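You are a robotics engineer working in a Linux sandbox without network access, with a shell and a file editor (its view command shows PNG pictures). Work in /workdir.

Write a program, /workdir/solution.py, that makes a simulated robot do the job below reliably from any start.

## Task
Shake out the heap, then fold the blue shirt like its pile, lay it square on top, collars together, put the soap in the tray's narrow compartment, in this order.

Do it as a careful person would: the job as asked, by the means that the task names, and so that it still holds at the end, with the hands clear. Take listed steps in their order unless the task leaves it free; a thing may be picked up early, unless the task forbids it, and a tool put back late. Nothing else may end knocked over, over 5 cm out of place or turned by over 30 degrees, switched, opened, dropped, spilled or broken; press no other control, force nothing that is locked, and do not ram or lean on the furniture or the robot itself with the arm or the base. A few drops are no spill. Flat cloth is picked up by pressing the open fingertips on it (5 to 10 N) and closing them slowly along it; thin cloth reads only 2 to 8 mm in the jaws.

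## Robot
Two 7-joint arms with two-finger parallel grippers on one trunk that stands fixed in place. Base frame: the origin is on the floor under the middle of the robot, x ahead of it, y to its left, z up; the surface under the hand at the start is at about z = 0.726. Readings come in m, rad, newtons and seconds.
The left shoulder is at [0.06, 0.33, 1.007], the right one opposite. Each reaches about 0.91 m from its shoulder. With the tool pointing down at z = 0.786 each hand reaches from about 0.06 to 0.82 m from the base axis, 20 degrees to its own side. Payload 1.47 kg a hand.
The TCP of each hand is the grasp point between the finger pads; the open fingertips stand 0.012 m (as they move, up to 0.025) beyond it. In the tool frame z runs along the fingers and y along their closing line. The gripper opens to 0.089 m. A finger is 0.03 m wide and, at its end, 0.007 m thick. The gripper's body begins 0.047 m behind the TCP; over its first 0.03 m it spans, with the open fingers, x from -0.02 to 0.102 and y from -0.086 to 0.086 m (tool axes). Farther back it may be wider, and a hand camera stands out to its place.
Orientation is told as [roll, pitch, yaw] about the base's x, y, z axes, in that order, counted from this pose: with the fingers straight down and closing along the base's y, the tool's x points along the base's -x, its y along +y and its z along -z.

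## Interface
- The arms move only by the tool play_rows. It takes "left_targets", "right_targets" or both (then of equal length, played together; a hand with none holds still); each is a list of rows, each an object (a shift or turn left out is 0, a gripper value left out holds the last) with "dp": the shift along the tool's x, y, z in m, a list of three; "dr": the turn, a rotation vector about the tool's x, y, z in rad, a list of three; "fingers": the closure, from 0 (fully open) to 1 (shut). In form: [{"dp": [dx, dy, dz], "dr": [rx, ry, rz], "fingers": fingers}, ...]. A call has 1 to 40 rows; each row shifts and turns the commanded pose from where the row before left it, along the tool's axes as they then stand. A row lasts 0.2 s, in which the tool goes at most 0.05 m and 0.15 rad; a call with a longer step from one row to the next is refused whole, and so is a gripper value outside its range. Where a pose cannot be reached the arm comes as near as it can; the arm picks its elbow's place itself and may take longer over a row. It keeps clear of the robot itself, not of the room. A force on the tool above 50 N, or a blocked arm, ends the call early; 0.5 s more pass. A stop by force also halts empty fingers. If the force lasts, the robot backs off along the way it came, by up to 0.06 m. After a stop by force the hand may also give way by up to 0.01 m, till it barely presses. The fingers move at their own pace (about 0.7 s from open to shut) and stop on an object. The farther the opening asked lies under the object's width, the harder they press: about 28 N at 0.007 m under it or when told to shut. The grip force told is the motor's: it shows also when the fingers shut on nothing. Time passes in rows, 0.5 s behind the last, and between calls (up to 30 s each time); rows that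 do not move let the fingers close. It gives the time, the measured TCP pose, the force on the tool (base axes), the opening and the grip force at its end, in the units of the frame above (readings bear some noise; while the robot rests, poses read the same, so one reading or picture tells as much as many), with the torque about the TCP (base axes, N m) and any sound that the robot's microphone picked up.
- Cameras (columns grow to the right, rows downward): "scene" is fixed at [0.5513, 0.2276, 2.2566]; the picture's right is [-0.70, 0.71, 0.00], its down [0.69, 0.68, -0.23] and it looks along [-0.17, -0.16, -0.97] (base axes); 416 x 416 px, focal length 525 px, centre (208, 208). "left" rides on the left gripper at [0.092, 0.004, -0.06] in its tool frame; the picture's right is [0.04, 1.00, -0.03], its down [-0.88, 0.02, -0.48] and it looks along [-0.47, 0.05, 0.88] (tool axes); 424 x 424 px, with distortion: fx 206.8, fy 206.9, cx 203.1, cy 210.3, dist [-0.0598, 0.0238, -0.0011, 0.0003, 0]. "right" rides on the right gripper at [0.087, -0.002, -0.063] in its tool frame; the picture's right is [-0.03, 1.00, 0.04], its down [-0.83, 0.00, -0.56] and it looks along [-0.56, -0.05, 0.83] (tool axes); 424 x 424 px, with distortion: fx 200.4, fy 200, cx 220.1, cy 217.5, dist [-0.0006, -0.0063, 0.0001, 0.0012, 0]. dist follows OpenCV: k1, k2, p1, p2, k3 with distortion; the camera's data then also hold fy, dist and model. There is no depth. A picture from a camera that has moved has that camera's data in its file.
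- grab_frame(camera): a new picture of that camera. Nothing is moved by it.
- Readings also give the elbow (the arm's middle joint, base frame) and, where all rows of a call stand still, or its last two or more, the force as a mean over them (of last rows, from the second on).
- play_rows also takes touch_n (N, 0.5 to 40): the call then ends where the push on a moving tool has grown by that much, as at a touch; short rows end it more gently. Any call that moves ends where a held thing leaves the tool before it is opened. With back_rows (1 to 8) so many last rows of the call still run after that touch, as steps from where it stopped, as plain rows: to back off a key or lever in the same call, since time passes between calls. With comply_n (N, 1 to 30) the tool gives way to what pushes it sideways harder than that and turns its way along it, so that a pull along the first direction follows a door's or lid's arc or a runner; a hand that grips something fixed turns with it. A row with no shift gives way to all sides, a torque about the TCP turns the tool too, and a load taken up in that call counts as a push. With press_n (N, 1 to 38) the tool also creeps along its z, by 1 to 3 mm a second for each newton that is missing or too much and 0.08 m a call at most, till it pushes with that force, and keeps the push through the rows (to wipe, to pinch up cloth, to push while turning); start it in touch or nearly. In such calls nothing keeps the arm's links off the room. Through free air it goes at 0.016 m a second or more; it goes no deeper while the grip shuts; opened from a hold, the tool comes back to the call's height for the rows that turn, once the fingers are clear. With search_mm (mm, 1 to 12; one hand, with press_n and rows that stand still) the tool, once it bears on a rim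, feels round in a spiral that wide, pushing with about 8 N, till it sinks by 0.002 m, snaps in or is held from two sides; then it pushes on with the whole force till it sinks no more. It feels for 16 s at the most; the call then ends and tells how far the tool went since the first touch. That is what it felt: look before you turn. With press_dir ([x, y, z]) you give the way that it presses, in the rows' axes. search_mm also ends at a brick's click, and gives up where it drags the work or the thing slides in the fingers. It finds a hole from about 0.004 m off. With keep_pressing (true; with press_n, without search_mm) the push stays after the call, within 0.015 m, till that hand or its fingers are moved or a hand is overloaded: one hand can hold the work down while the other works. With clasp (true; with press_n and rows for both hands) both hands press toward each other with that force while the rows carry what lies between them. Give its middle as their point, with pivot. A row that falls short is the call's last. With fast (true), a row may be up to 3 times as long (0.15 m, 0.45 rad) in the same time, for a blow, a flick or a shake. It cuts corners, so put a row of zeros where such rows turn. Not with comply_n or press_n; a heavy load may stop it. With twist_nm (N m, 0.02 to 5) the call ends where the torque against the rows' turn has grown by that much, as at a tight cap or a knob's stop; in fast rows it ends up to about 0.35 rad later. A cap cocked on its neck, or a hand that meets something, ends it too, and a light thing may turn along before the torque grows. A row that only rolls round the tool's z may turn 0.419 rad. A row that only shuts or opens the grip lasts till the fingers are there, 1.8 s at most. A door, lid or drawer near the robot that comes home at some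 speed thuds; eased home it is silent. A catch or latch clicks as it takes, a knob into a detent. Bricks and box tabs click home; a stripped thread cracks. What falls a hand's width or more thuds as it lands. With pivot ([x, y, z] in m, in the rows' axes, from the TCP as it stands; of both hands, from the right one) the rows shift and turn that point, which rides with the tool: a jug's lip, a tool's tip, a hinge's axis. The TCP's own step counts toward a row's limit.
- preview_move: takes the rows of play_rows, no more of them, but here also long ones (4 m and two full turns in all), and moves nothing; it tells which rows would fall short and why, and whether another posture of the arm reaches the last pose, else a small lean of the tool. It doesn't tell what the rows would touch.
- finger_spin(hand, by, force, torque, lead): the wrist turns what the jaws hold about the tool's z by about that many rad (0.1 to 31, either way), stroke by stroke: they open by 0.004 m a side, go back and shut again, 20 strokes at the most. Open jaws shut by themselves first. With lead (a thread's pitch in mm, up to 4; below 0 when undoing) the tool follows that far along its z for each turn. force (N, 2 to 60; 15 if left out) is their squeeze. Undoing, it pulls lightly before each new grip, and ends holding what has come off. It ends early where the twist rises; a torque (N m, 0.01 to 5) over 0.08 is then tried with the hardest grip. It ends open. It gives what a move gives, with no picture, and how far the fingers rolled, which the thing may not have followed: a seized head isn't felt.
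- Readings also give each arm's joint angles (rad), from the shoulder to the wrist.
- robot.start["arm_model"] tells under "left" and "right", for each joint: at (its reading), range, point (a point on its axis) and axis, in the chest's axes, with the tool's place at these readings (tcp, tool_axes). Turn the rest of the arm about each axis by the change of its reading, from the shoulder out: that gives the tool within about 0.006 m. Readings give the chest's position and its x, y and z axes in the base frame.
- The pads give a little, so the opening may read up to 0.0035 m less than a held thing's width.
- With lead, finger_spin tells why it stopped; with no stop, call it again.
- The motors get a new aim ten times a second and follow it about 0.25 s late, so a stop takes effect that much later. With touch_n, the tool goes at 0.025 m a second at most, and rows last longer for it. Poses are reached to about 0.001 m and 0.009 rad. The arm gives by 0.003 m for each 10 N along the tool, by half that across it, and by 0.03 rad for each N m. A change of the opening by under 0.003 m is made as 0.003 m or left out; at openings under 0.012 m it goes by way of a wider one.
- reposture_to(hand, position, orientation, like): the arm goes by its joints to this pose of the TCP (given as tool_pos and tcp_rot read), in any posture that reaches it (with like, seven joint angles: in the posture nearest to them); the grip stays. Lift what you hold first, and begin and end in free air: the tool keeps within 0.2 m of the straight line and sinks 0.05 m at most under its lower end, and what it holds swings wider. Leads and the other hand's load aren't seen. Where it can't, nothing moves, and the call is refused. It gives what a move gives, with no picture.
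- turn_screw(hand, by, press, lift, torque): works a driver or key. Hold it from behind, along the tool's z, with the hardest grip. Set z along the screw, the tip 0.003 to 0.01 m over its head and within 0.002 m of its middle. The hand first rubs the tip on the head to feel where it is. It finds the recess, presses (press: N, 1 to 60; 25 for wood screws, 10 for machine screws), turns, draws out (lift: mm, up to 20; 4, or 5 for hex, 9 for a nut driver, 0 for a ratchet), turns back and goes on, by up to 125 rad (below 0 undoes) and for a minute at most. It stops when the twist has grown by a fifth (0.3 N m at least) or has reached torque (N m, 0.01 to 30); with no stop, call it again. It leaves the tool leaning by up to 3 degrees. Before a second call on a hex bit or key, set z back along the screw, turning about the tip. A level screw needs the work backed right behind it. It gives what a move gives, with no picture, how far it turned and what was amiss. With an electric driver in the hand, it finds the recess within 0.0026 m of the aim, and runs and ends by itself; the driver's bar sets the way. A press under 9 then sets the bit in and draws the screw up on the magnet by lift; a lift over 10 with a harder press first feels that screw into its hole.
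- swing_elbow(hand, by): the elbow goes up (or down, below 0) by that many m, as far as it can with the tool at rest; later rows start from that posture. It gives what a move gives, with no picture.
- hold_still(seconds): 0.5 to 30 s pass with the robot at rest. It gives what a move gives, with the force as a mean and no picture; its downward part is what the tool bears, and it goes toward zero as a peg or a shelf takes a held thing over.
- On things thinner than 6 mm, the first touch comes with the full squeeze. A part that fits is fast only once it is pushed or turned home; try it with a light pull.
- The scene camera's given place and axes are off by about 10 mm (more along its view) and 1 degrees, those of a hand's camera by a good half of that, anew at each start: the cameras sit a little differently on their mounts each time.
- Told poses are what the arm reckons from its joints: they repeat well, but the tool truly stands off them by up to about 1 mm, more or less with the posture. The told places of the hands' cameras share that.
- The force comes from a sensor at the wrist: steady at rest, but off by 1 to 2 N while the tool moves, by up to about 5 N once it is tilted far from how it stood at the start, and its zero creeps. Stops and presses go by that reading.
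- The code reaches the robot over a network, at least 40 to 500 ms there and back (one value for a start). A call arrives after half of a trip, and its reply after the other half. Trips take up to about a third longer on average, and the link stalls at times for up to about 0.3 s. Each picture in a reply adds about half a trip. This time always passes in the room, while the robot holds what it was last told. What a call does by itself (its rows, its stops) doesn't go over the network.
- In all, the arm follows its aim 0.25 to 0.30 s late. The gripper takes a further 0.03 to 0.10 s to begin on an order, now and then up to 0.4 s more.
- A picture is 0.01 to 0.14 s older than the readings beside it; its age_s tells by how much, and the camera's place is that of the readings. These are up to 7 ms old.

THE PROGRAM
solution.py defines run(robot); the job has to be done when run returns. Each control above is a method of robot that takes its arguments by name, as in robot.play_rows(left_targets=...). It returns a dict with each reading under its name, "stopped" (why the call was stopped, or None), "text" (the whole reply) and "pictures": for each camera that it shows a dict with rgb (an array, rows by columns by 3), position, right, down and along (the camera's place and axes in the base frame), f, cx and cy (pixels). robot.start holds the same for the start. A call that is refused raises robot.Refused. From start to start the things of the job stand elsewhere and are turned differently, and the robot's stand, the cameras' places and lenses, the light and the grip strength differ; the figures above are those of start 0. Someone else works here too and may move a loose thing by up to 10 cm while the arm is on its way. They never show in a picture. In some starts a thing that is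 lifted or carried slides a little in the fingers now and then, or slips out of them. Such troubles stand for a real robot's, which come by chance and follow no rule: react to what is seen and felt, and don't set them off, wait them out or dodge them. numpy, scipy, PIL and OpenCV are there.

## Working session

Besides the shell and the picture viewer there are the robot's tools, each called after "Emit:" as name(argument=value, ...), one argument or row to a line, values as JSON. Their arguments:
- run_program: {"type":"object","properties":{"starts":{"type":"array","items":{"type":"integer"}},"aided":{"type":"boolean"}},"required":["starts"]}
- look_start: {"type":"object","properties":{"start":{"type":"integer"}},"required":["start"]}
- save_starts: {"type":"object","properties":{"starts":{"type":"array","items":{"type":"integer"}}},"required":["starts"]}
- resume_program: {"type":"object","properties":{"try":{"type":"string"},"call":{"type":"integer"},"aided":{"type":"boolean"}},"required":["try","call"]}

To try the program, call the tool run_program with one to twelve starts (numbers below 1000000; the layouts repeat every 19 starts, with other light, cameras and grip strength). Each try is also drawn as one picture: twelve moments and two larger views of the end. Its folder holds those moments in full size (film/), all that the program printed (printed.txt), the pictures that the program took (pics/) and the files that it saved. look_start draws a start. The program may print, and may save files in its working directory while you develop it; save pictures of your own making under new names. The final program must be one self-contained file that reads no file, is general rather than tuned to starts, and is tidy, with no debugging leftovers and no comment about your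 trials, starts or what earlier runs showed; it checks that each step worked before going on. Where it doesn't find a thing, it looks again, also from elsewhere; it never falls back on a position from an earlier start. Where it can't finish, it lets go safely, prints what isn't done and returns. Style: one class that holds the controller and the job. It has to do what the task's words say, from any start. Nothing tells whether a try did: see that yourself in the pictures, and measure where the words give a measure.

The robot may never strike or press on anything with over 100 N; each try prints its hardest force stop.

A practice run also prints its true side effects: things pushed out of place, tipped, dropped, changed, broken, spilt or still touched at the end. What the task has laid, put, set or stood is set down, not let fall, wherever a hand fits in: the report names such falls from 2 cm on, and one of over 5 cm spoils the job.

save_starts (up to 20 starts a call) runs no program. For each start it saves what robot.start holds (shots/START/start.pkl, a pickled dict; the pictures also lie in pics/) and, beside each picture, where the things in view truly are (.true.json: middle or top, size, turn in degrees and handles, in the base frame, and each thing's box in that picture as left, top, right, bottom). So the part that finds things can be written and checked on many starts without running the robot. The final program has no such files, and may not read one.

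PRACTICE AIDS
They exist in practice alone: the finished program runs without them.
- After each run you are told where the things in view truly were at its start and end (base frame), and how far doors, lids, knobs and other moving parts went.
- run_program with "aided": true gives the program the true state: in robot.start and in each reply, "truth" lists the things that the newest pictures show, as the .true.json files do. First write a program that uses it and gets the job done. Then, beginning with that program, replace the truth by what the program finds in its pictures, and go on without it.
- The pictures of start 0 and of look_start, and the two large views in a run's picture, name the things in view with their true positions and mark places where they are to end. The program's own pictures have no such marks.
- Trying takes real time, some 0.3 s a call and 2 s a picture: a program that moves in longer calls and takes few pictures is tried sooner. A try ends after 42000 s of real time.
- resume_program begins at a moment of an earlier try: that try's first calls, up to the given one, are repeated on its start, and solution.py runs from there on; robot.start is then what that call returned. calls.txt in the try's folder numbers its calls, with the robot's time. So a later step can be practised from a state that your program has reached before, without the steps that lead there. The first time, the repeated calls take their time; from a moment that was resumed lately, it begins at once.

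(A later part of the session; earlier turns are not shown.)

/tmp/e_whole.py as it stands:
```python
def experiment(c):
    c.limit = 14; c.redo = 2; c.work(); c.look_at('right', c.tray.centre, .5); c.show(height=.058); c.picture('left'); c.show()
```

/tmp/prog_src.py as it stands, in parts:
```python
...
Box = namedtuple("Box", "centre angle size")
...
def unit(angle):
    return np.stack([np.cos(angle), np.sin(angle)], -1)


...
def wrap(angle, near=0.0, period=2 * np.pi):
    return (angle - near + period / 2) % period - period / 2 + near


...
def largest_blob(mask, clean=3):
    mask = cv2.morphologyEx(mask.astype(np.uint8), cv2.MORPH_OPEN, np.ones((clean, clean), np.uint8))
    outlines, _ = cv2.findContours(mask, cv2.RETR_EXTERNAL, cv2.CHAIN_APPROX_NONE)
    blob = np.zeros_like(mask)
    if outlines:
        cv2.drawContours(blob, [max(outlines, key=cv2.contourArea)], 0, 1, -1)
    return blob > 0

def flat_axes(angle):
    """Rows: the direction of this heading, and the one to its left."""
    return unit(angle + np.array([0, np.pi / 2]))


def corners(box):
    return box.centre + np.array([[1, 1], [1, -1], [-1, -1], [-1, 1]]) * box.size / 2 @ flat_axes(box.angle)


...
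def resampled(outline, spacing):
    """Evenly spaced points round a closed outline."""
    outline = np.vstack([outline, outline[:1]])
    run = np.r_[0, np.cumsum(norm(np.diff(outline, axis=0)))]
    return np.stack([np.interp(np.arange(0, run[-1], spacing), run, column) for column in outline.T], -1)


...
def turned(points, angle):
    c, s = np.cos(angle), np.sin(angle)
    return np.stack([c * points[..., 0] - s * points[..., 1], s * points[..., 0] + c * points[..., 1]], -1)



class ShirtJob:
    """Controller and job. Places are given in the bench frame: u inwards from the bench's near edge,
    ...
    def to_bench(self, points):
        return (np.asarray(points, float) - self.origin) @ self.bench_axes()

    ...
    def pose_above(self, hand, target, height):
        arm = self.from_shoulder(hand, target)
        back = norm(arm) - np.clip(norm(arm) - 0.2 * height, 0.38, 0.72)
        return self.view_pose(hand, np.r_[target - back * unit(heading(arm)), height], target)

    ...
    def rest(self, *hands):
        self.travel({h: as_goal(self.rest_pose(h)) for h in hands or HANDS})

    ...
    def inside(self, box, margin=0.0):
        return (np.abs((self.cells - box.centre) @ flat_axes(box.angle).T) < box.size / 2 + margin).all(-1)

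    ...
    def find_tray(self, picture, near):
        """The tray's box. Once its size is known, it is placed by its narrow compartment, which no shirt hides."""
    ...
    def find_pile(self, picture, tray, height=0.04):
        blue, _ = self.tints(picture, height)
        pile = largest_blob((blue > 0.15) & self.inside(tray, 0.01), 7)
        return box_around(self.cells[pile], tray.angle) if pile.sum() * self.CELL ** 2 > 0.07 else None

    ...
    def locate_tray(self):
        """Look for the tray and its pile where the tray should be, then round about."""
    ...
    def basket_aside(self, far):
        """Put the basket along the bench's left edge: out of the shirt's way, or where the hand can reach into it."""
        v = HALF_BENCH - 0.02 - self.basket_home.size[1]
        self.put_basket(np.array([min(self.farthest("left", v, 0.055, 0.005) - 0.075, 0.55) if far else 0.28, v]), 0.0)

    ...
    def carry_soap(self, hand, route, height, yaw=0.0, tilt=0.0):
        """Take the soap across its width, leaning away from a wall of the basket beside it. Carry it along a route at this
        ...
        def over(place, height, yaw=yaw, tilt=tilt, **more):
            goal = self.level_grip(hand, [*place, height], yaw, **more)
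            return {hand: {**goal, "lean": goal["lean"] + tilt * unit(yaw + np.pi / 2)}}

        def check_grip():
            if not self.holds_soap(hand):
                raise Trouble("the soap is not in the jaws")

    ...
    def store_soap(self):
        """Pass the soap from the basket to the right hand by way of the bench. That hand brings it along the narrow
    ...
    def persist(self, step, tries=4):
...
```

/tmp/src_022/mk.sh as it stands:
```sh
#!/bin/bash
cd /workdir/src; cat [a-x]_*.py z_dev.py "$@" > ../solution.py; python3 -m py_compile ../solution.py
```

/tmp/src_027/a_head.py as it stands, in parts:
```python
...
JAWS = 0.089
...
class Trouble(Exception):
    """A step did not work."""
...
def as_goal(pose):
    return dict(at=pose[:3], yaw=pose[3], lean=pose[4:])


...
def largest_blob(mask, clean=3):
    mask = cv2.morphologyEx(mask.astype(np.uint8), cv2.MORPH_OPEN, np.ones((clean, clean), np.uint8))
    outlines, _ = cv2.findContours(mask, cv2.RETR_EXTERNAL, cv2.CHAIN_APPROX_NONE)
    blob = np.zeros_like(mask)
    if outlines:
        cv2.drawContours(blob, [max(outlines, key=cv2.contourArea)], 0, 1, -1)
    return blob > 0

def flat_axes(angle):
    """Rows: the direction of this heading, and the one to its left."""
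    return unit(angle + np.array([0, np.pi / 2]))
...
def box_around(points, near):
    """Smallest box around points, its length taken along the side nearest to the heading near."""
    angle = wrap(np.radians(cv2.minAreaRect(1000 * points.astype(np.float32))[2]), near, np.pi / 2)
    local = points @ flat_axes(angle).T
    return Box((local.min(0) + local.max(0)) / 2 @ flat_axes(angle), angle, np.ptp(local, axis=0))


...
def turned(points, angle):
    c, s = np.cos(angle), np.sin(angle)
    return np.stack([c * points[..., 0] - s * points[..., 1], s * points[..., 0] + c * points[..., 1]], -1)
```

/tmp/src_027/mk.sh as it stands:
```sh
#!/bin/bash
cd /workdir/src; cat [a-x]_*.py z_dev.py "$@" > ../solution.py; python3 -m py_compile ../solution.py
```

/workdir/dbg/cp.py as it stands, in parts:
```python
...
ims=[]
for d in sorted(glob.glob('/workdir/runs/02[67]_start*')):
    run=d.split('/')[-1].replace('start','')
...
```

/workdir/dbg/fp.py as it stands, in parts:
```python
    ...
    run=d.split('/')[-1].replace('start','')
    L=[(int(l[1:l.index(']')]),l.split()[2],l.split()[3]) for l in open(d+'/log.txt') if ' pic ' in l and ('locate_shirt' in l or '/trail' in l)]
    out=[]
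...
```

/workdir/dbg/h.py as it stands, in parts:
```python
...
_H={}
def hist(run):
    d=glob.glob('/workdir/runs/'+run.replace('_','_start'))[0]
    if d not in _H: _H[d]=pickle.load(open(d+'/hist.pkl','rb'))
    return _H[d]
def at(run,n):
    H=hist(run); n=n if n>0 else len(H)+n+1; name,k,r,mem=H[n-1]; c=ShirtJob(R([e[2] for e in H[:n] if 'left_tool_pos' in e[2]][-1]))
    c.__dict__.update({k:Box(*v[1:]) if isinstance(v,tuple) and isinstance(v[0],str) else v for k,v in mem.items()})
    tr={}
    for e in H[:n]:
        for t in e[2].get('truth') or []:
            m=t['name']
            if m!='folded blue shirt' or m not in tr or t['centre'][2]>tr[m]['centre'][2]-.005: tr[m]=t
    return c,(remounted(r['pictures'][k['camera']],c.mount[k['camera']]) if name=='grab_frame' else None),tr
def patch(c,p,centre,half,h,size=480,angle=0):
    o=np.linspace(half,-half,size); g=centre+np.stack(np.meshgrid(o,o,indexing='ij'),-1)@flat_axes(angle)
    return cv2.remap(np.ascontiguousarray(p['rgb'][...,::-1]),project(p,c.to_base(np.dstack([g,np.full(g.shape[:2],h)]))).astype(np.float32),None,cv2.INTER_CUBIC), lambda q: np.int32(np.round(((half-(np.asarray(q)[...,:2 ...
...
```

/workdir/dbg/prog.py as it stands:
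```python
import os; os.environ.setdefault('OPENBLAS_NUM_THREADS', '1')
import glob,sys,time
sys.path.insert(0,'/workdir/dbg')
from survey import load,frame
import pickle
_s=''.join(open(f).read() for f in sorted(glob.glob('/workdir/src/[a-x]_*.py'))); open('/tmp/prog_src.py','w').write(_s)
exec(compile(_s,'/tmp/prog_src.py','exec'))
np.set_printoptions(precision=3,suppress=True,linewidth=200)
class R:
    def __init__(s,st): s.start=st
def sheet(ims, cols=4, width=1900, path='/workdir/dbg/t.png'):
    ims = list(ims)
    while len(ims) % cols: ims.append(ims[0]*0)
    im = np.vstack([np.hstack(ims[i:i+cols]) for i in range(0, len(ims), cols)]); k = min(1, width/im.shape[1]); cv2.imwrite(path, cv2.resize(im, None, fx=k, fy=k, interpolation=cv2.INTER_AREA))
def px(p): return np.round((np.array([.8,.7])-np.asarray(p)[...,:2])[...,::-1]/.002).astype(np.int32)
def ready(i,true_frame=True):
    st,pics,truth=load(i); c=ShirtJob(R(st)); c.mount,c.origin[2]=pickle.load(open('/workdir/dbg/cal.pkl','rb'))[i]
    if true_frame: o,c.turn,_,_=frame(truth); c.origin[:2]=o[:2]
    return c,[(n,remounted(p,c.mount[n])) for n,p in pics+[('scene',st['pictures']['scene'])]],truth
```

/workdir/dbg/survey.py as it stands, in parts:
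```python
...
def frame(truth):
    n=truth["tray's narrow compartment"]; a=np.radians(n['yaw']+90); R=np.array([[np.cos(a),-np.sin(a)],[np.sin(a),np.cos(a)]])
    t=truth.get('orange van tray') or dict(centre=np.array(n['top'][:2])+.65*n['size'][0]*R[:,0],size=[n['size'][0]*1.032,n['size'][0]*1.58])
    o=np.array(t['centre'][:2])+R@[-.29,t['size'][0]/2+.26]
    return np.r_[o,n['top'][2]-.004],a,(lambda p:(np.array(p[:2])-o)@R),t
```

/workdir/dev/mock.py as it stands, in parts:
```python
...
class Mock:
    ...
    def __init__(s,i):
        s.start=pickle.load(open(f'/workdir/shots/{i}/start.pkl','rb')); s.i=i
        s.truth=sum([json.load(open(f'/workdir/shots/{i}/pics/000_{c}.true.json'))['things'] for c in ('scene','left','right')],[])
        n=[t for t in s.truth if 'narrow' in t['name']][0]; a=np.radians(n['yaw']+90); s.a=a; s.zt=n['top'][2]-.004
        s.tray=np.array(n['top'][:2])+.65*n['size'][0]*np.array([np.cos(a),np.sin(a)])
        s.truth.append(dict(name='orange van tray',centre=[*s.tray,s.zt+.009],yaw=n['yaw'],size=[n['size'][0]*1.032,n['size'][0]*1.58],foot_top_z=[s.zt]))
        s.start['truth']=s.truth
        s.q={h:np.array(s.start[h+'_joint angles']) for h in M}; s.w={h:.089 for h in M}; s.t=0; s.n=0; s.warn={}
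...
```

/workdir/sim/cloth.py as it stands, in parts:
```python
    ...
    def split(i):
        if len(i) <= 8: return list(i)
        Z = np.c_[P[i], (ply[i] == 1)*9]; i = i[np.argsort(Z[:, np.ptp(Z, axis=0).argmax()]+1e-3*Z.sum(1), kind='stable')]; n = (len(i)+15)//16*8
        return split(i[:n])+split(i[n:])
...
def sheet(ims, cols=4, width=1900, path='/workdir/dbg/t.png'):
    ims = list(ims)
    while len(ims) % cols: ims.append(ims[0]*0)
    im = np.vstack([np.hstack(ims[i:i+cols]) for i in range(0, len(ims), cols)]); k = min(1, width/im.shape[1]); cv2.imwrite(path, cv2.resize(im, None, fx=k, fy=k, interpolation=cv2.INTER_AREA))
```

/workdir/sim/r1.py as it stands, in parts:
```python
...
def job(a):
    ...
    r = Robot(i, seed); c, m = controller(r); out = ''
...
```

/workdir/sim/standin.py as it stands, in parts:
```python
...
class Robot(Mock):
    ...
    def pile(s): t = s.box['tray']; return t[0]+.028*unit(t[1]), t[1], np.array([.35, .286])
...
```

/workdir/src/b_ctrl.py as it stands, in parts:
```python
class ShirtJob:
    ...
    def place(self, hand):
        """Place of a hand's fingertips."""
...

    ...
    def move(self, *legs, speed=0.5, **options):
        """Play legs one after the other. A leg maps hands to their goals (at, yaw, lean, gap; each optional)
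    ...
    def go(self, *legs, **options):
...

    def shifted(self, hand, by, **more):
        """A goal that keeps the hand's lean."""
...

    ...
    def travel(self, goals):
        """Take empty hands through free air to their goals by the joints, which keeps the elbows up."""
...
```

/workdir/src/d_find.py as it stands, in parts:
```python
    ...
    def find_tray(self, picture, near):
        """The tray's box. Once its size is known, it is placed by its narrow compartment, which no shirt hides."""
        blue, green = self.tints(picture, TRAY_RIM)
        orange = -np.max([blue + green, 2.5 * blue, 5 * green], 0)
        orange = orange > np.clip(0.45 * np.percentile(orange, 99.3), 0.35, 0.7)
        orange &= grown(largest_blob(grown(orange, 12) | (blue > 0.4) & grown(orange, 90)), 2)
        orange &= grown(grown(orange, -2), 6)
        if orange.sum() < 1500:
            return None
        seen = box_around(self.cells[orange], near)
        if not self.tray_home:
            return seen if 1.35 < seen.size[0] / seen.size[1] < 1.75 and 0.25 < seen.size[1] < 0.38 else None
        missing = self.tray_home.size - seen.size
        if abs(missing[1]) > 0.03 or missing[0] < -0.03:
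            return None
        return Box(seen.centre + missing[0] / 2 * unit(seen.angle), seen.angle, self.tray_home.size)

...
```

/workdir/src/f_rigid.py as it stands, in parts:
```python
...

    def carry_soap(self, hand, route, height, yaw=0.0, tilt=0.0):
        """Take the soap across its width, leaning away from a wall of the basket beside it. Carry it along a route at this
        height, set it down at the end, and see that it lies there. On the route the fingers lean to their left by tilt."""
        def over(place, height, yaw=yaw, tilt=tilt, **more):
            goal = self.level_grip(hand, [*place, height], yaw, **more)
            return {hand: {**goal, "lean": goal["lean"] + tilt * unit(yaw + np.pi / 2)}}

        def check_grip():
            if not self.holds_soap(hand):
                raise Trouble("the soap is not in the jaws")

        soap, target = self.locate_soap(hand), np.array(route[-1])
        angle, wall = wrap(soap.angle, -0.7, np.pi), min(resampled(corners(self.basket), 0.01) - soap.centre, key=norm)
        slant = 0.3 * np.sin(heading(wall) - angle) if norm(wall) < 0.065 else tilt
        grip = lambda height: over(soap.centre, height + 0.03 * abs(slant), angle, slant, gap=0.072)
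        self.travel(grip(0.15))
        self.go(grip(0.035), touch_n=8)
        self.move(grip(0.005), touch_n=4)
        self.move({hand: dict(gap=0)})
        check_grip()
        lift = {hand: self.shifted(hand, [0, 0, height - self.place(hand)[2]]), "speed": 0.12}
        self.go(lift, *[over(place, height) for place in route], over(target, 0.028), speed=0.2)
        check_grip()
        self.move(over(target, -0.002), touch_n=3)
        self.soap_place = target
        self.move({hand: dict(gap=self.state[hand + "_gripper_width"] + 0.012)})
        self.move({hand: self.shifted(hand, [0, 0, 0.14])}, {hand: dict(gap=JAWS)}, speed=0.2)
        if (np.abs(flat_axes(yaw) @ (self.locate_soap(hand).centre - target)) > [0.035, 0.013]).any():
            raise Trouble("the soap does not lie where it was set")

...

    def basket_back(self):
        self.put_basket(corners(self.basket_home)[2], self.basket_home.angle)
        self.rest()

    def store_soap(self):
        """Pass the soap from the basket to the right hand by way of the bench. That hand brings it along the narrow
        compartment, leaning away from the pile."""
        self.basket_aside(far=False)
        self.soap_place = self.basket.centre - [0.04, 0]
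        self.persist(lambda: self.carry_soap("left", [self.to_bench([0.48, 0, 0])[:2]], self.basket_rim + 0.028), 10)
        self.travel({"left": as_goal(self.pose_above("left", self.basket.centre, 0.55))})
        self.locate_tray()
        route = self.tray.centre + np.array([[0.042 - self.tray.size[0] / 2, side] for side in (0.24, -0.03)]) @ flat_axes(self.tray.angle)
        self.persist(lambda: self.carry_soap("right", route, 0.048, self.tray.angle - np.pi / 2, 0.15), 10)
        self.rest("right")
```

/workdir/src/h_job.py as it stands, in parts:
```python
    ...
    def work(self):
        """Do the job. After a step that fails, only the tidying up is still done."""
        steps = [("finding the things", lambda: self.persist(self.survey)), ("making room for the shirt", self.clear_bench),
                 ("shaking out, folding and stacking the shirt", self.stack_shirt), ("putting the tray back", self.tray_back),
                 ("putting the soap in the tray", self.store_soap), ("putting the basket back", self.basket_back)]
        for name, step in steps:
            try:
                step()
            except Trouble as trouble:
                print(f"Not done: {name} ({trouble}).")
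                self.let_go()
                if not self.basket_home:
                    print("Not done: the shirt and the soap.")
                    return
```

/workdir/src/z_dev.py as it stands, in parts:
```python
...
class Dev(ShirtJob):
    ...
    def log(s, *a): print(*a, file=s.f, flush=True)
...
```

View /workdir/dbg/t.png

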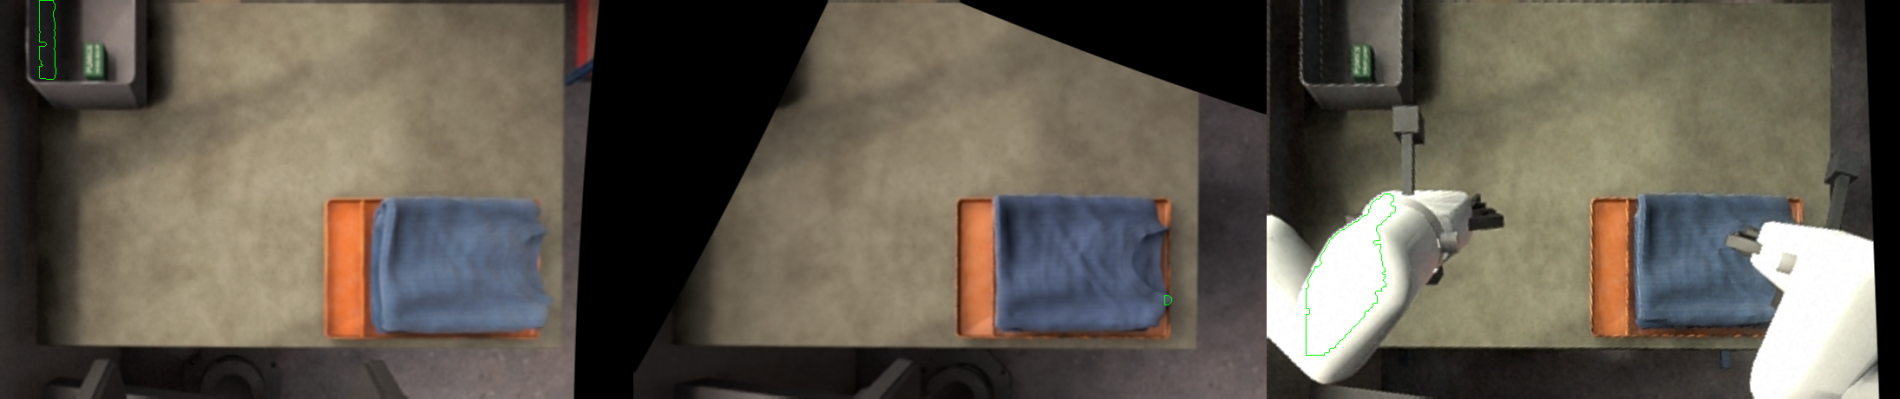

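```bash
cd /workdir; ./ed <<'E'
rep("""        return largest_blob((blue > max(0.25, 0.5 * np.percentile(blue[free], 98))) & free, 5)""",
"""        cloth = largest_blob((blue > max(0.25, 0.5 * np.percentile(blue[free], 98))) & free, 5)
        return cloth & (blue[cloth].sum() > 0.36 * cloth.sum())""")
rep("""        if (packet & ~self.inside(pile, 0.02)).sum() > 10:""", """        with_collar = Box(pile.centre + 0.005 * unit(pile.angle), pile.angle, pile.size + [0.01, 0])
        if (packet & ~self.inside(with_collar, 0.02)).sum() > 10:""")
E
./lg 027_128 361 380 | cut -c1-200; cd dbg; cat > so.py <<'E'
from h import *
import h
ims=[]
for d in sorted(sum([glob.glob('/workdir/runs/'+a) for a in sys.argv[1:]],[])):
    run=d.split('/')[-1].replace('start','')
    L=[int(l[1:l.index(']')]) for l in open(d+'/log.txt') if 'pic right locate_soap' in l]
    if len(L)<2: continue
    c,p,tr=at(run,L[-1]); t=c.tray; ctr=t.centre+(0.042-t.size[0]/2)*unit(t.angle)
    im,f=patch(c,p,ctr,.19,.015,380,t.angle); cv2.polylines(im,[f(corners(t))],True,(0,0,255)); cv2.putText(im,run,(5,120),0,.6,(0,255,255),2); ims.append(im[100:280])
    hs=[l for l in open(d+'/log.txt') if 'carry_soap' in l and ' r:' in l]
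    z=lambda l:l.split('r:[')[1].split(']')[0].split()[2]
    print(run,t.size,'grip',z(hs[-5]),'down',z(hs[-3]),end=' ')
    if 'soap' in tr:
        loc=lambda q:np.r_[(c.to_bench(q)[:2]-ctr)@flat_axes(t.angle).T,c.to_bench(q)[2]]
        N=tr["tray's narrow compartment"]
        print('soap',loc(tr['soap']['centre']),'yaw %.0f'%np.degrees(wrap(np.radians(tr['soap']['yaw'])-c.turn-t.angle-np.pi/2,0,np.pi)),tr['soap'].get('tilt'),tr['soap']['size'],'comp',loc(N.get('top') or N['centre']),N['size'],end='')
    print(); h._H.clear()
sheet(ims,4)
E
python3 so.py '026*' '027*'
```

```text
[362] pic left locate_soap/look_at .28
 find_soap Box(centre=([.234, .221]), angle=(.0), size=([.068, .042]))
[364] pic right locate_tray/look_at .28
 find_tray Box(centre=([.268, -.425]), angle=(-.027579163616642255), size=([.459, .3]))
 find_pile Box(centre=([.318, -.413]), angle=(.05123716790684729), size=([.377, .294]))
[366] pic right locate_soap/look_at .28
 find_soap Box(centre=([.235, .219]), angle=(.0), size=([.07 , .042]))
[368] store_soap/carry_soap 1s t=879.8 r:[.235 .219 .039] w=71.5 [.5 -.6 .6]
[369] store_soap/carry_soap 2s t=882.0 r:[.235 .219 .009] w=71.5 [.3 -.3 .7]
[370] store_soap/carry_soap 2s t=884.0 r:[.235 .219 .01] w=44.0 [.4 .1 2.3]
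[371] store_soap/carry_soap 7s t=889.4 r:[.078 -.452 .027] w=44.0 [.1 -1.6 1.7]
[372] store_soap/carry_soap 3s t=890.8 row 1 (right hand): TOUCH r:[.078 -.45 .026] w=44.0 [.4 -.1 2.]
[373] store_soap/carry_soap 2s t=892.2 r:[.078 -.451 .026] w=56.0 [.4 -.8 1.]
[374] store_soap/carry_soap 1s t=894.3 r:[.077 -.451 .166] w=88.8 [.4 -.7 .8]
[376] pic right locate_soap/look_at .28
 find_soap Box(centre=([.083, -.452]), angle=(1.5707963267948966), size=([.064, .042]))
[379] pic left put_basket/look_at .28
026_114 [0.484 0.317] grip 0.011 down 0.017 soap [-0.004 -0.073  0.017] yaw -0 0 [0.073, 0.044, 0.026] comp [0.002 0.001 0.004] [0.307, 0.077]
026_115 [0.474 0.312] grip 0.011 down 0.015 soap [-0.005 -0.071  0.017] yaw -1 0 [0.07, 0.042, 0.027] comp [0.003 0.002 0.003] [0.299, 0.075]
026_117 [0.462 0.301] grip 0.01 down 0.018 soap [-0.002 -0.069  0.016] yaw -0 0 [0.079, 0.047, 0.025] comp [0.002 0.002 0.004] [0.289, 0.073]
026_119 [0.496 0.322] grip 0.011 down 0.015 soap [-0.005 -0.071  0.018] yaw 0 0 [0.074, 0.044, 0.028] comp [0.003 0.002 0.004] [0.313, 0.079]
026_121 [0.501 0.327] grip 0.01 down 0.017 soap [-0.003 -0.072  0.017] yaw -0 0 [0.071, 0.043, 0.028] comp [0.004 0.002 0.003] [0.314, 0.079]
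026_124 [0.486 0.317] grip 0.011 down 0.017 soap [-0.003 -0.071  0.018] yaw 0 0 [0.071, 0.043, 0.027] comp [0.002 0.004 0.005] [0.306, 0.077]
027_120 [0.486 0.318] grip 0.01 down 0.016 soap [-0.    -0.029  0.017] yaw -0 0 [0.074, 0.044, 0.027] comp [0.001 0.004 0.004] [0.306, 0.077]
027_122 [0.49 0.32] grip 0.01 down 0.014 soap [-0.002 -0.029  0.017] yaw 0 0 [0.074, 0.045, 0.026] comp [0.003 0.002 0.004] [0.308, 0.077]
027_123 [0.493 0.322] grip 0.01 down 0.014 soap [ 0.    -0.029  0.018] yaw 0 0 [0.07, 0.042, 0.028] comp [0.003 0.001 0.004] [0.31, 0.078]
027_125 [0.49 0.32] grip 0.01 down 0.014 soap [-0.002 -0.032  0.016] yaw 0 0 [0.077, 0.046, 0.025] comp [0.002 0.001 0.004] [0.309, 0.078]
027_126 [0.526 0.342] grip 0.01 down 0.015 soap [ 0.    -0.029  0.018] yaw -0 0 [0.072, 0.043, 0.027] comp [0.006 0.003 0.004] [0.33, 0.083]
027_127 [0.486 0.318] grip 0.009 down 0.013 soap [-0.002 -0.033  0.017] yaw -0 0 [0.073, 0.044, 0.028] comp [0.003 0.004 0.003] [0.305, 0.077]
027_128 [0.459 0.3  ] grip 0.01 down 0.026 soap [ 0.002 -0.032  0.021] yaw -2 18 [0.071, 0.042, 0.025] comp [0.01  0.001 0.003] [0.288, 0.073]
027_130 [0.498 0.325] grip 0.01 down 0.017 soap [-0.001 -0.029  0.016] yaw 0 0 [0.08, 0.048, 0.025] comp [0.003 0.001 0.004] [0.311, 0.078]
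027_131 [0.501 0.326] grip 0.01 down 0.014 soap [-0.    -0.032  0.018] yaw 0 0 [0.072, 0.043, 0.028] comp [0.006 0.004 0.004] [0.314, 0.079]
027_132 [0.494 0.321] grip 0.009 down 0.014 soap [-0.002 -0.03   0.017] yaw -0 0 [0.075, 0.045, 0.026] comp [0.003 0.004 0.004] [0.31, 0.078]
```

View /workdir/dbg/t.png

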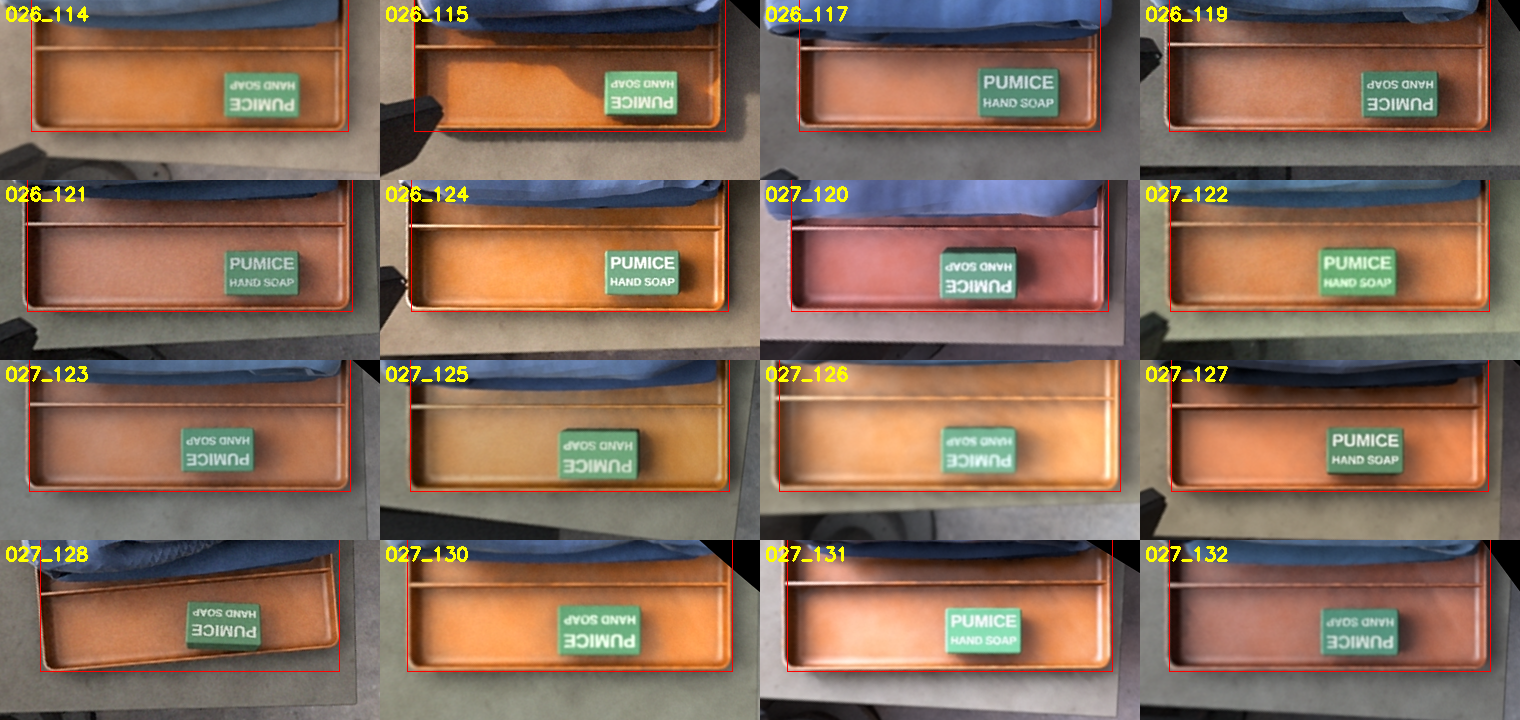

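```bash
cd /workdir; cat > dbg/bx.py <<'E'
from h import *
import h, prog
old=box_around
def new(points, near):
    hull = resampled(cv2.convexHull(points.astype(np.float32))[:, 0], 0.002)
    angles = near + np.arange(-np.pi / 4, np.pi / 4, 0.003)
    local = turned(hull[:, None], -angles)
    angle = angles[np.minimum(local - local.min(0), local.max(0) - local).min(-1).clip(0, 0.008).sum(0).argmin()]
    local = turned(points, -angle)
    return Box((local.min(0) + local.max(0)) / 2 @ flat_axes(angle), angle, np.ptp(local, axis=0))
G=ShirtJob.find_tray.__globals__
rows=[]
for d in sorted(glob.glob('/workdir/runs/02[67]_start*')):
    run=d.split('/')[-1].replace('start','')
    L=[int(l[1:l.index(']')]) for l in open(d+'/log.txt') if 'pic right locate_tray' in l]
    for n in L[2:]:
        c,p,tr=at(run,n); T=[v for k,v in tr.items() if 'van tray' in k][0]; P=tr['folded blue shirt']; r=[]
        for f in (old,new):
            G['box_around']=f; t=c.find_tray(p,c.tray.angle)
            if not t: r+=[99]*6; continue
            pl=c.find_pile(p,t)
            for b,Q in ((t,T),(pl,P)):
                r+=[*(1000*(b.centre-c.to_bench(Q['centre'])[:2])@flat_axes(b.angle).T),np.degrees(wrap(b.angle+c.turn-np.radians(Q['yaw']),0,np.pi/2))]
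        stacked=tr['blue shirt']['centre'][2]>P['centre'][2]
        rows.append([stacked]+r)
        if max(abs(r[2]),abs(r[8]))>1.3: print(run,n,np.round(r,1))
    h._H.clear()
rows=np.array(rows)
np.set_printoptions(precision=1,suppress=True,linewidth=200)
for s in (0,1):
    a=rows[rows[:,0]==s,1:]; print(len(a),a.mean(0),a.std(0),abs(a).max(0),sep='\n')
E
cd dbg; python3 bx.py
```

```text
027_128 335 [ -5.8 -11.8  -3.6   7.5  -2.7  -0.3   0.2  -1.1  -0.2   8.   -2.2   0. ]
027_128 364 [ -8.7 -16.4  -5.2   5.6  -2.9  -1.7   0.4  -1.6  -0.3   8.   -2.1  -0.1]
34
[-0.3 -1.2  0.2 -6.1  0.4 -0.5 -0.4 -1.2  0.1 -6.1  0.3 -0.6]
[2.4 2.  0.3 1.9 1.1 0.5 2.3 1.9 0.3 1.9 1.1 0.5]
[ 8.2  5.7  1.1 11.   2.7  1.4  8.2  5.7  1.  11.   2.8  1.5]
50
[-0.2 -2.  -0.1  1.3  0.6 -0.2  0.  -1.6  0.1  1.3  0.6 -0.2]
[2.6 3.  1.  5.6 4.5 1.  2.1 1.6 0.3 5.7 4.5 1. ]
[ 8.7 16.4  5.2 12.4 13.6  2.6  6.   5.5  0.7 12.4 13.6  3.6]
```

```bash
cd /workdir; cp /tmp/e_whole.py /tmp/e.py; sed -i 's/c.limit = 14/c.limit = 18/' /tmp/e.py; ./ed <<'E'
rep('''    """Smallest box around points, its length taken along the side nearest to the heading near."""
    angle = wrap(np.radians(cv2.minAreaRect(1000 * points.astype(np.float32))[2]), near, np.pi / 2)
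    local = points @ flat_axes(angle).T
''','''    """The box around points that hugs most of their hull, its length taken along the side nearest to the heading near."""
    angles = near + np.arange(-np.pi / 4, np.pi / 4, 0.003)
    hull = turned(resampled(cv2.convexHull(points.astype(np.float32))[:, 0], 0.002)[:, None], -angles)
    angle = angles[np.minimum(hull - hull.min(0), hull.max(0) - hull).min(-1).clip(0, 0.008).sum(0).argmin()]
    local = turned(points, -angle)
''')
rep('''        check_grip()
        lift = {hand: self.shifted(hand, [0, 0, height - self.place(hand)[2]]), "speed": 0.12}
        self.go(lift, *[over(place, height) for place in route], over(target, 0.028), speed=0.2)
        check_grip()
        self.move(over(target, -0.002), touch_n=3)
''','''        check_grip()
        taken = self.place(hand)[2]
        lift = lambda by: {hand: self.shifted(hand, [0, 0, by]), "speed": 0.12}
        self.go(lift(height - taken), *[over(place, height) for place in route], over(target, 0.032), speed=0.2)
        check_grip()
        self.move(over(target, -0.002), touch_n=3)
        if self.place(hand)[2] > taken + 0.012 + 0.03 * abs(slant - tilt):
            self.move(lift(0.1))
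            raise Trouble("the soap does not come down")
''')
rep('''        self.move({hand: self.shifted(hand, [0, 0, 0.14])}, {hand: dict(gap=JAWS)}, speed=0.2)
        if (np.abs''','''        self.move(lift(0.14), {hand: dict(gap=JAWS)})
        if (np.abs''')
put('''    def soap_to_tray(self):
        """Bring the soap along the narrow compartment with the right hand, leaning away from the pile."""
        self.travel({"left": as_goal(self.pose_above("left", self.basket.centre, 0.55))})
        self.locate_tray()
        route = self.tray.centre + np.array([[0.044 - self.tray.size[0] / 2, side] for side in (0.24, -0.03)]) @ flat_axes(self.tray.angle)
        self.carry_soap("right", route, 0.048, self.tray.angle - np.pi / 2, 0.15)
''','basket_back')
put('''    def store_soap(self):
        """Pass the soap from the basket to the right hand by way of the bench, and put it in the tray."""
        self.basket_aside(far=False)
        self.soap_place = self.basket.centre - [0.04, 0]
        self.persist(lambda: self.carry_soap("left", [self.to_bench([0.48, 0, 0])[:2]], self.basket_rim + 0.028), 10)
        self.persist(self.soap_to_tray, 10)
        self.rest("right")
''')
rep('''        """Do the job. After a step that fails, only the tidying up is still done."""''','''        """Do the job. A step that keeps failing is reported, and the rest is done as far as it can be."""''')
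rep('''    return blob > 0

def flat''','''    return blob > 0


def flat''')
rep('''* points[..., 1]], -1)



''','''* points[..., 1]], -1)


''')
E
tail -5 src/a_head.py | cat -A | cut -c1-50; head -3 src/b_ctrl.py | cut -c1-50; cd sim; timeout 550 python3 r1.py "c.cleared(); X[:N,:2]+=3; c.store_soap()" '[(14,0),(4,1)]' 2>&1 | tail -8 | cut -c1-200
```

```text
MISS [] * points[..., 1]], -1)




def turned(points, angle):$
    c, s = np.cos(angle), np.sin(angle)$
    return np.stack([c * points[..., 0] - s * poin
$
$

class ShirtJob:
    """Controller and job. Places are given in the
4 1 t=88/0 real 1  
14 0 t=87/0 real 1  
```

```bash
cd /workdir; sed -i '1{/^$/d}' src/b_ctrl.py; src/mk.sh /tmp/e.py; tail -3 solution.py
```

```text
    pickle.dump(c.hist, open('hist.pkl', 'wb'))
def experiment(c):
    c.limit = 18; c.redo = 2; c.work(); c.look_at('right', c.tray.centre, .5); c.show(height=.058); c.picture('left'); c.show()
```

Emit:
run_program(
  starts=[133,134,135,136,137,138,146,147,148,149,150,151],
  aided=true,
)

```text
start 133: the program ran to its end; ended at 553 s after 237 calls; force stops 0; side effects: none; picture: runs/030_start133/film.png
truly, at the start (base frame, m): blue shirt middle [0.577, -0.004, 0.77], its own corners (two of the hem, then the upper outer ends) [[0.67, 0.004, 0.729], [0.567, -0.022, 0.728], [0.657, 0.121, 0.738], [0.646, -0.063, 0.727]], the middle of its top edge [0.468, 0.027, 0.73], 12% lying open; soap middle [0.46, 0.447, 0.739], turned -130.0 degrees; tray's narrow compartment top [0.403, -0.457, 0.73], turned -88.0 degrees; folded blue shirt middle [0.64, -0.453, 0.759], turned -87.0 degrees; orange van tray middle [0.603, -0.451, 0.735], turned -88.0 degrees
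truly, at the end (base frame, m): blue shirt middle [0.629, -0.445, 0.782], its own corners (two of the hem, then the upper outer ends) [[0.753, -0.419, 0.771], [0.759, -0.469, 0.772], [0.692, -0.377, 0.77], [0.684, -0.483, 0.789]], the middle of its top edge [0.809, -0.436, 0.771], 28% lying open; soap middle [0.402, -0.488, 0.743], turned -87.0 degrees; tray's narrow compartment top [0.402, -0.455, 0.73], turned -87.0 degrees; folded blue shirt middle [0.639, -0.445, 0.759], turned -85.0 degrees; orange van tray middle [0.602, -0.444, 0.735], turned -87.0 degrees; folded blue shirt middle [0.654, -0.436, 0.739], turned -88.0 degrees

start 134: the program ran to its end; ended at 613 s after 275 calls; force stops 0; side effects: none; picture: runs/030_start134/film.png
truly, at the start (base frame, m): blue shirt middle [0.522, -0.132, 0.781], its own corners (two of the hem, then the upper outer ends) [[0.615, -0.123, 0.741], [0.512, -0.15, 0.739], [0.601, -0.006, 0.749], [0.591, -0.19, 0.738]], the middle of its top edge [0.413, -0.102, 0.742], 12% lying open; soap middle [0.41, 0.254, 0.751], turned -136.0 degrees; tray's narrow compartment top [0.395, -0.578, 0.741], turned -88.0 degrees; folded blue shirt middle [0.625, -0.573, 0.771], turned -87.0 degrees; orange van tray middle [0.589, -0.57, 0.746], turned -88.0 degrees; folded blue shirt middle [0.641, -0.566, 0.75], turned -89.0 degrees
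truly, at the end (base frame, m): blue shirt middle [0.613, -0.578, 0.793], its own corners (two of the hem, then the upper outer ends) [[0.738, -0.56, 0.782], [0.748, -0.606, 0.784], [0.651, -0.524, 0.79], [0.673, -0.644, 0.781]], the middle of its top edge [0.802, -0.577, 0.782], 29% lying open; soap middle [0.391, -0.614, 0.755], turned 91.0 degrees; tray's narrow compartment top [0.391, -0.58, 0.741], turned -89.0 degrees; folded blue shirt middle [0.622, -0.579, 0.771], turned -88.0 degrees; orange van tray middle [0.586, -0.576, 0.746], turned -89.0 degrees; folded blue shirt middle [0.639, -0.573, 0.75], turned -90.0 degrees

start 135: the program ran to its end; ended at 489 s after 254 calls; force stops 0; side effects: none; picture: runs/030_start135/film.png
truly, at the start (base frame, m): blue shirt middle [0.536, -0.031, 0.771], its own corners (two of the hem, then the upper outer ends) [[0.629, -0.021, 0.731], [0.526, -0.05, 0.729], [0.613, 0.095, 0.739], [0.605, -0.089, 0.728]], the middle of its top edge [0.426, -0.002, 0.732], 12% lying open; soap middle [0.358, 0.327, 0.74], turned -27.0 degrees; tray's narrow compartment top [0.394, -0.504, 0.732], turned -88.0 degrees; folded blue shirt middle [0.646, -0.5, 0.761], turned -87.0 degrees; folded blue shirt middle [0.663, -0.494, 0.741], turned -90.0 degrees; orange van tray middle [0.606, -0.498, 0.737], turned -88.0 degrees
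truly, at the end (base frame, m): blue shirt middle [0.639, -0.496, 0.784], its own corners (two of the hem, then the upper outer ends) [[0.761, -0.475, 0.773], [0.783, -0.566, 0.772], [0.699, -0.448, 0.772], [0.678, -0.53, 0.776]], the middle of its top edge [0.819, -0.477, 0.773], 29% lying open; soap middle [0.392, -0.538, 0.744], turned -87.0 degrees; tray's narrow compartment top [0.395, -0.506, 0.732], turned -87.0 degrees; folded blue shirt middle [0.645, -0.496, 0.761], turned -86.0 degrees; orange van tray middle [0.606, -0.494, 0.737], turned -87.0 degrees; folded blue shirt middle [0.661, -0.488, 0.741], turned -88.0 degrees

start 136: the program ran to its end; ended at 492 s after 256 calls; force stops 0; side effects: none; picture: runs/030_start136/film.png
truly, at the start (base frame, m): blue shirt middle [0.514, 0.001, 0.783], its own corners (two of the hem, then the upper outer ends) [[0.455, -0.043, 0.741], [0.506, -0.009, 0.741], [0.473, -0.126, 0.752], [0.444, 0.075, 0.741]], the middle of its top edge [0.627, -0.021, 0.744], 12% lying open; soap middle [0.395, 0.294, 0.752], turned 25.0 degrees; tray's narrow compartment top [0.394, -0.463, 0.744], turned -94.0 degrees
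truly, at the end (base frame, m): blue shirt middle [0.599, -0.482, 0.794], its own corners (two of the hem, then the upper outer ends) [[0.733, -0.467, 0.784], [0.743, -0.52, 0.784], [0.649, -0.43, 0.792], [0.629, -0.534, 0.784]], the middle of its top edge [0.779, -0.5, 0.785], 28% lying open; soap middle [0.388, -0.497, 0.756], turned -94.0 degrees; tray's narrow compartment top [0.391, -0.464, 0.744], turned -95.0 degrees; folded blue shirt middle [0.616, -0.486, 0.773], turned -93.0 degrees; orange van tray middle [0.579, -0.479, 0.748], turned -95.0 degrees; folded blue shirt middle [0.63, -0.485, 0.753], turned -96.0 degrees

start 137: the program ran to its end; ended at 563 s after 276 calls; force stops 0; side effects: none; picture: runs/030_start137/film.png
truly, at the start (base frame, m): blue shirt middle [0.555, 0.065, 0.777], its own corners (two of the hem, then the upper outer ends) [[0.494, 0.027, 0.739], [0.606, 0.063, 0.745], [0.57, -0.03, 0.738], [0.515, 0.096, 0.738]], the middle of its top edge [0.679, -0.002, 0.745], 13% lying open; soap middle [0.422, 0.392, 0.749], turned -145.0 degrees; tray's narrow compartment top [0.502, -0.478, 0.741], turned -85.0 degrees
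truly, at the end (base frame, m): blue shirt middle [0.714, -0.465, 0.798], its own corners (two of the hem, then the upper outer ends) [[0.832, -0.428, 0.789], [0.828, -0.461, 0.792], [0.755, -0.387, 0.788], [0.784, -0.459, 0.801]], the middle of its top edge [0.891, -0.453, 0.782], 27% lying open; soap middle [0.506, -0.523, 0.753], turned 95.0 degrees; tray's narrow compartment top [0.503, -0.482, 0.741], turned -84.0 degrees; folded blue shirt middle [0.735, -0.462, 0.77], turned -83.0 degrees; orange van tray middle [0.698, -0.462, 0.746], turned -84.0 degrees; folded blue shirt middle [0.75, -0.454, 0.75], turned -86.0 degrees

start 138: the program ran to its end; ended at 500 s after 254 calls; force stops 0; side effects: none; picture: runs/030_start138/film.png
truly, at the start (base frame, m): blue shirt middle [0.443, -0.12, 0.773], its own corners (two of the hem, then the upper outer ends) [[0.35, -0.122, 0.732], [0.455, -0.103, 0.731], [0.356, -0.24, 0.741], [0.379, -0.057, 0.73]], the middle of its top edge [0.55, -0.158, 0.733], 12% lying open; soap middle [0.338, 0.272, 0.743], turned 71.0 degrees; tray's narrow compartment top [0.255, -0.593, 0.733], turned -93.0 degrees; folded blue shirt middle [0.496, -0.611, 0.762], turned -92.0 degrees; folded blue shirt middle [0.513, -0.607, 0.742], turned -95.0 degrees; orange van tray middle [0.458, -0.605, 0.738], turned -93.0 degrees; washing basket middle [0.623, 0.207, 0.771], turned 11.0 degrees
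truly, at the end (base frame, m): blue shirt middle [0.481, -0.61, 0.786], its own corners (two of the hem, then the upper outer ends) [[0.611, -0.585, 0.774], [0.621, -0.643, 0.784], [0.541, -0.559, 0.784], [0.506, -0.663, 0.774]], the middle of its top edge [0.663, -0.623, 0.775], 28% lying open; soap middle [0.254, -0.628, 0.747], turned 86.0 degrees; tray's narrow compartment top [0.259, -0.598, 0.733], turned -94.0 degrees; folded blue shirt middle [0.5, -0.617, 0.762], turned -92.0 degrees; orange van tray middle [0.462, -0.611, 0.738], turned -94.0 degrees; folded blue shirt middle [0.517, -0.614, 0.742], turned -95.0 degrees

start 146: the program ran to its end; ended at 683 s after 322 calls; force stops 0; side effects: none; picture: runs/030_start146/film.png
truly, at the start (base frame, m): blue shirt middle [0.547, 0.013, 0.775], its own corners (two of the hem, then the upper outer ends) [[0.455, -0.006, 0.734], [0.555, 0.032, 0.733], [0.482, -0.121, 0.743], [0.472, 0.064, 0.732]], the middle of its top edge [0.659, -0.005, 0.735], 12% lying open; soap middle [0.373, 0.371, 0.745], turned -24.0 degrees; tray's narrow compartment top [0.466, -0.513, 0.735], turned -81.0 degrees
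truly, at the end (base frame, m): blue shirt middle [0.678, -0.487, 0.787], its own corners (two of the hem, then the upper outer ends) [[0.805, -0.432, 0.776], [0.819, -0.511, 0.779], [0.697, -0.446, 0.783], [0.732, -0.541, 0.775]], the middle of its top edge [0.85, -0.454, 0.776], 27% lying open; soap middle [0.47, -0.55, 0.749], turned -81.0 degrees; tray's narrow compartment top [0.465, -0.517, 0.735], turned -81.0 degrees; folded blue shirt middle [0.698, -0.482, 0.764], turned -79.0 degrees; orange van tray middle [0.661, -0.484, 0.74], turned -81.0 degrees; folded blue shirt middle [0.712, -0.472, 0.744], turned -82.0 degrees

start 147: the program ran to its end; ended at 516 s after 256 calls; force stops 0; side effects: none; picture: runs/030_start147/film.png
truly, at the start (base frame, m): blue shirt middle [0.502, -0.161, 0.765], its own corners (two of the hem, then the upper outer ends) [[0.595, -0.155, 0.725], [0.491, -0.179, 0.723], [0.585, -0.038, 0.733], [0.569, -0.221, 0.722]], the middle of its top edge [0.393, -0.127, 0.726], 12% lying open; soap middle [0.339, 0.229, 0.734], turned -178.0 degrees; tray's narrow compartment top [0.33, -0.64, 0.725], turned -88.0 degrees; folded blue shirt middle [0.552, -0.637, 0.755], turned -87.0 degrees; orange van tray middle [0.518, -0.634, 0.73], turned -88.0 degrees; folded blue shirt middle [0.567, -0.628, 0.734], turned -89.0 degrees; washing basket middle [0.579, 0.245, 0.761], turned 16.0 degrees
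truly, at the end (base frame, m): blue shirt middle [0.544, -0.63, 0.777], its own corners (two of the hem, then the upper outer ends) [[0.66, -0.589, 0.766], [0.684, -0.64, 0.766], [0.6, -0.554, 0.774], [0.579, -0.679, 0.765]], the middle of its top edge [0.729, -0.624, 0.766], 28% lying open; soap middle [0.333, -0.677, 0.737], turned 93.0 degrees; tray's narrow compartment top [0.33, -0.644, 0.725], turned -88.0 degrees; folded blue shirt middle [0.556, -0.638, 0.755], turned -86.0 degrees; orange van tray middle [0.518, -0.635, 0.73], turned -88.0 degrees; folded blue shirt middle [0.567, -0.628, 0.734], turned -89.0 degrees

start 148: the program ran to its end; ended at 605 s after 253 calls; force stops 0; side effects: none; picture: runs/030_start148/film.png
truly, at the start (base frame, m): blue shirt middle [0.498, -0.016, 0.764], its own corners (two of the hem, then the upper outer ends) [[0.41, -0.032, 0.726], [0.532, -0.028, 0.725], [0.48, -0.176, 0.73], [0.438, 0.034, 0.725]], the middle of its top edge [0.613, -0.063, 0.728], 13% lying open; soap middle [0.388, 0.294, 0.738], turned -168.0 degrees; tray's narrow compartment top [0.341, -0.521, 0.728], turned -94.0 degrees; washing basket middle [0.706, 0.303, 0.765], turned -2.0 degrees; folded blue shirt middle [0.59, -0.541, 0.758], turned -93.0 degrees; orange van tray middle [0.551, -0.535, 0.734], turned -94.0 degrees; folded blue shirt middle [0.607, -0.539, 0.737], turned -95.0 degrees
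truly, at the end (base frame, m): blue shirt middle [0.575, -0.547, 0.779], its own corners (two of the hem, then the upper outer ends) [[0.723, -0.517, 0.769], [0.709, -0.586, 0.769], [0.613, -0.502, 0.777], [0.614, -0.612, 0.769]], the middle of its top edge [0.754, -0.566, 0.769], 27% lying open; soap middle [0.339, -0.56, 0.742], turned 85.0 degrees; tray's narrow compartment top [0.344, -0.528, 0.728], turned -95.0 degrees; folded blue shirt middle [0.592, -0.552, 0.758], turned -93.0 degrees; orange van tray middle [0.553, -0.545, 0.734], turned -95.0 degrees; folded blue shirt middle [0.609, -0.552, 0.737], turned -96.0 degrees

start 149: the program ran to its end; ended at 450 s after 230 calls; force stops 0; side effects: none; picture: runs/030_start149/film.png
truly, at the start (base frame, m): blue shirt middle [0.472, -0.103, 0.774], its own corners (two of the hem, then the upper outer ends) [[0.379, -0.109, 0.734], [0.483, -0.085, 0.732], [0.39, -0.226, 0.742], [0.405, -0.043, 0.731]], the middle of its top edge [0.581, -0.136, 0.735], 12% lying open; soap middle [0.359, 0.197, 0.743], turned 148.0 degrees; tray's narrow compartment top [0.341, -0.603, 0.735], turned -89.0 degrees
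truly, at the end (base frame, m): blue shirt middle [0.555, -0.604, 0.785], its own corners (two of the hem, then the upper outer ends) [[0.691, -0.544, 0.775], [0.702, -0.631, 0.785], [0.604, -0.567, 0.788], [0.583, -0.653, 0.775]], the middle of its top edge [0.734, -0.605, 0.776], 28% lying open; soap middle [0.335, -0.637, 0.747], turned 90.0 degrees; tray's narrow compartment top [0.339, -0.605, 0.735], turned -90.0 degrees; folded blue shirt middle [0.579, -0.607, 0.764], turned -88.0 degrees; orange van tray middle [0.542, -0.603, 0.74], turned -90.0 degrees; folded blue shirt middle [0.595, -0.601, 0.744], turned -91.0 degrees

start 150: the program ran to its end; ended at 881 s after 389 calls; force stops 0; side effects: none; picture: runs/030_start150/film.png
truly, at the start (base frame, m): blue shirt middle [0.595, -0.005, 0.765], its own corners (two of the hem, then the upper outer ends) [[0.687, 0.005, 0.724], [0.585, -0.024, 0.722], [0.671, 0.122, 0.733], [0.664, -0.062, 0.722]], the middle of its top edge [0.484, 0.023, 0.725], 12% lying open; soap middle [0.401, 0.412, 0.735], turned -56.0 degrees; tray's narrow compartment top [0.438, -0.48, 0.725], turned -85.0 degrees
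truly, at the end (base frame, m): blue shirt middle [0.669, -0.457, 0.777], its own corners (two of the hem, then the upper outer ends) [[0.768, -0.402, 0.78], [0.81, -0.48, 0.765], [0.709, -0.385, 0.765], [0.714, -0.491, 0.773]], the middle of its top edge [0.846, -0.442, 0.766], 27% lying open; soap middle [0.437, -0.513, 0.739], turned -84.0 degrees; tray's narrow compartment top [0.437, -0.48, 0.725], turned -84.0 degrees; folded blue shirt middle [0.679, -0.459, 0.754], turned -83.0 degrees; orange van tray middle [0.641, -0.459, 0.73], turned -84.0 degrees; folded blue shirt middle [0.694, -0.448, 0.734], turned -86.0 degrees

start 151: the program ran to its end; ended at 1083 s after 474 calls; force stops 1, the hardest at 55 N; side effects: none; picture: runs/030_start151/film.png
truly, at the start (base frame, m): blue shirt middle [0.457, -0.157, 0.773], its own corners (two of the hem, then the upper outer ends) [[0.551, -0.151, 0.732], [0.446, -0.175, 0.731], [0.54, -0.034, 0.741], [0.524, -0.218, 0.73]], the middle of its top edge [0.349, -0.123, 0.733], 12% lying open; soap middle [0.298, 0.275, 0.742], turned -123.0 degrees; tray's narrow compartment top [0.266, -0.607, 0.733], turned -90.0 degrees; washing basket middle [0.597, 0.243, 0.77], turned -3.0 degrees; folded blue shirt middle [0.507, -0.61, 0.762], turned -88.0 degrees; folded blue shirt middle [0.523, -0.603, 0.742], turned -91.0 degrees; orange van tray middle [0.469, -0.606, 0.738], turned -90.0 degrees
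truly, at the end (base frame, m): blue shirt middle [0.499, -0.604, 0.784], its own corners (two of the hem, then the upper outer ends) [[0.635, -0.57, 0.774], [0.634, -0.623, 0.777], [0.544, -0.543, 0.773], [0.557, -0.631, 0.785]], the middle of its top edge [0.68, -0.591, 0.774], 28% lying open; soap middle [0.261, -0.641, 0.746], turned -88.0 degrees; tray's narrow compartment top [0.263, -0.608, 0.733], turned -87.0 degrees; folded blue shirt middle [0.504, -0.601, 0.762], turned -86.0 degrees; orange van tray middle [0.466, -0.599, 0.738], turned -87.0 degrees; folded blue shirt middle [0.519, -0.591, 0.742], turned -89.0 degrees
```

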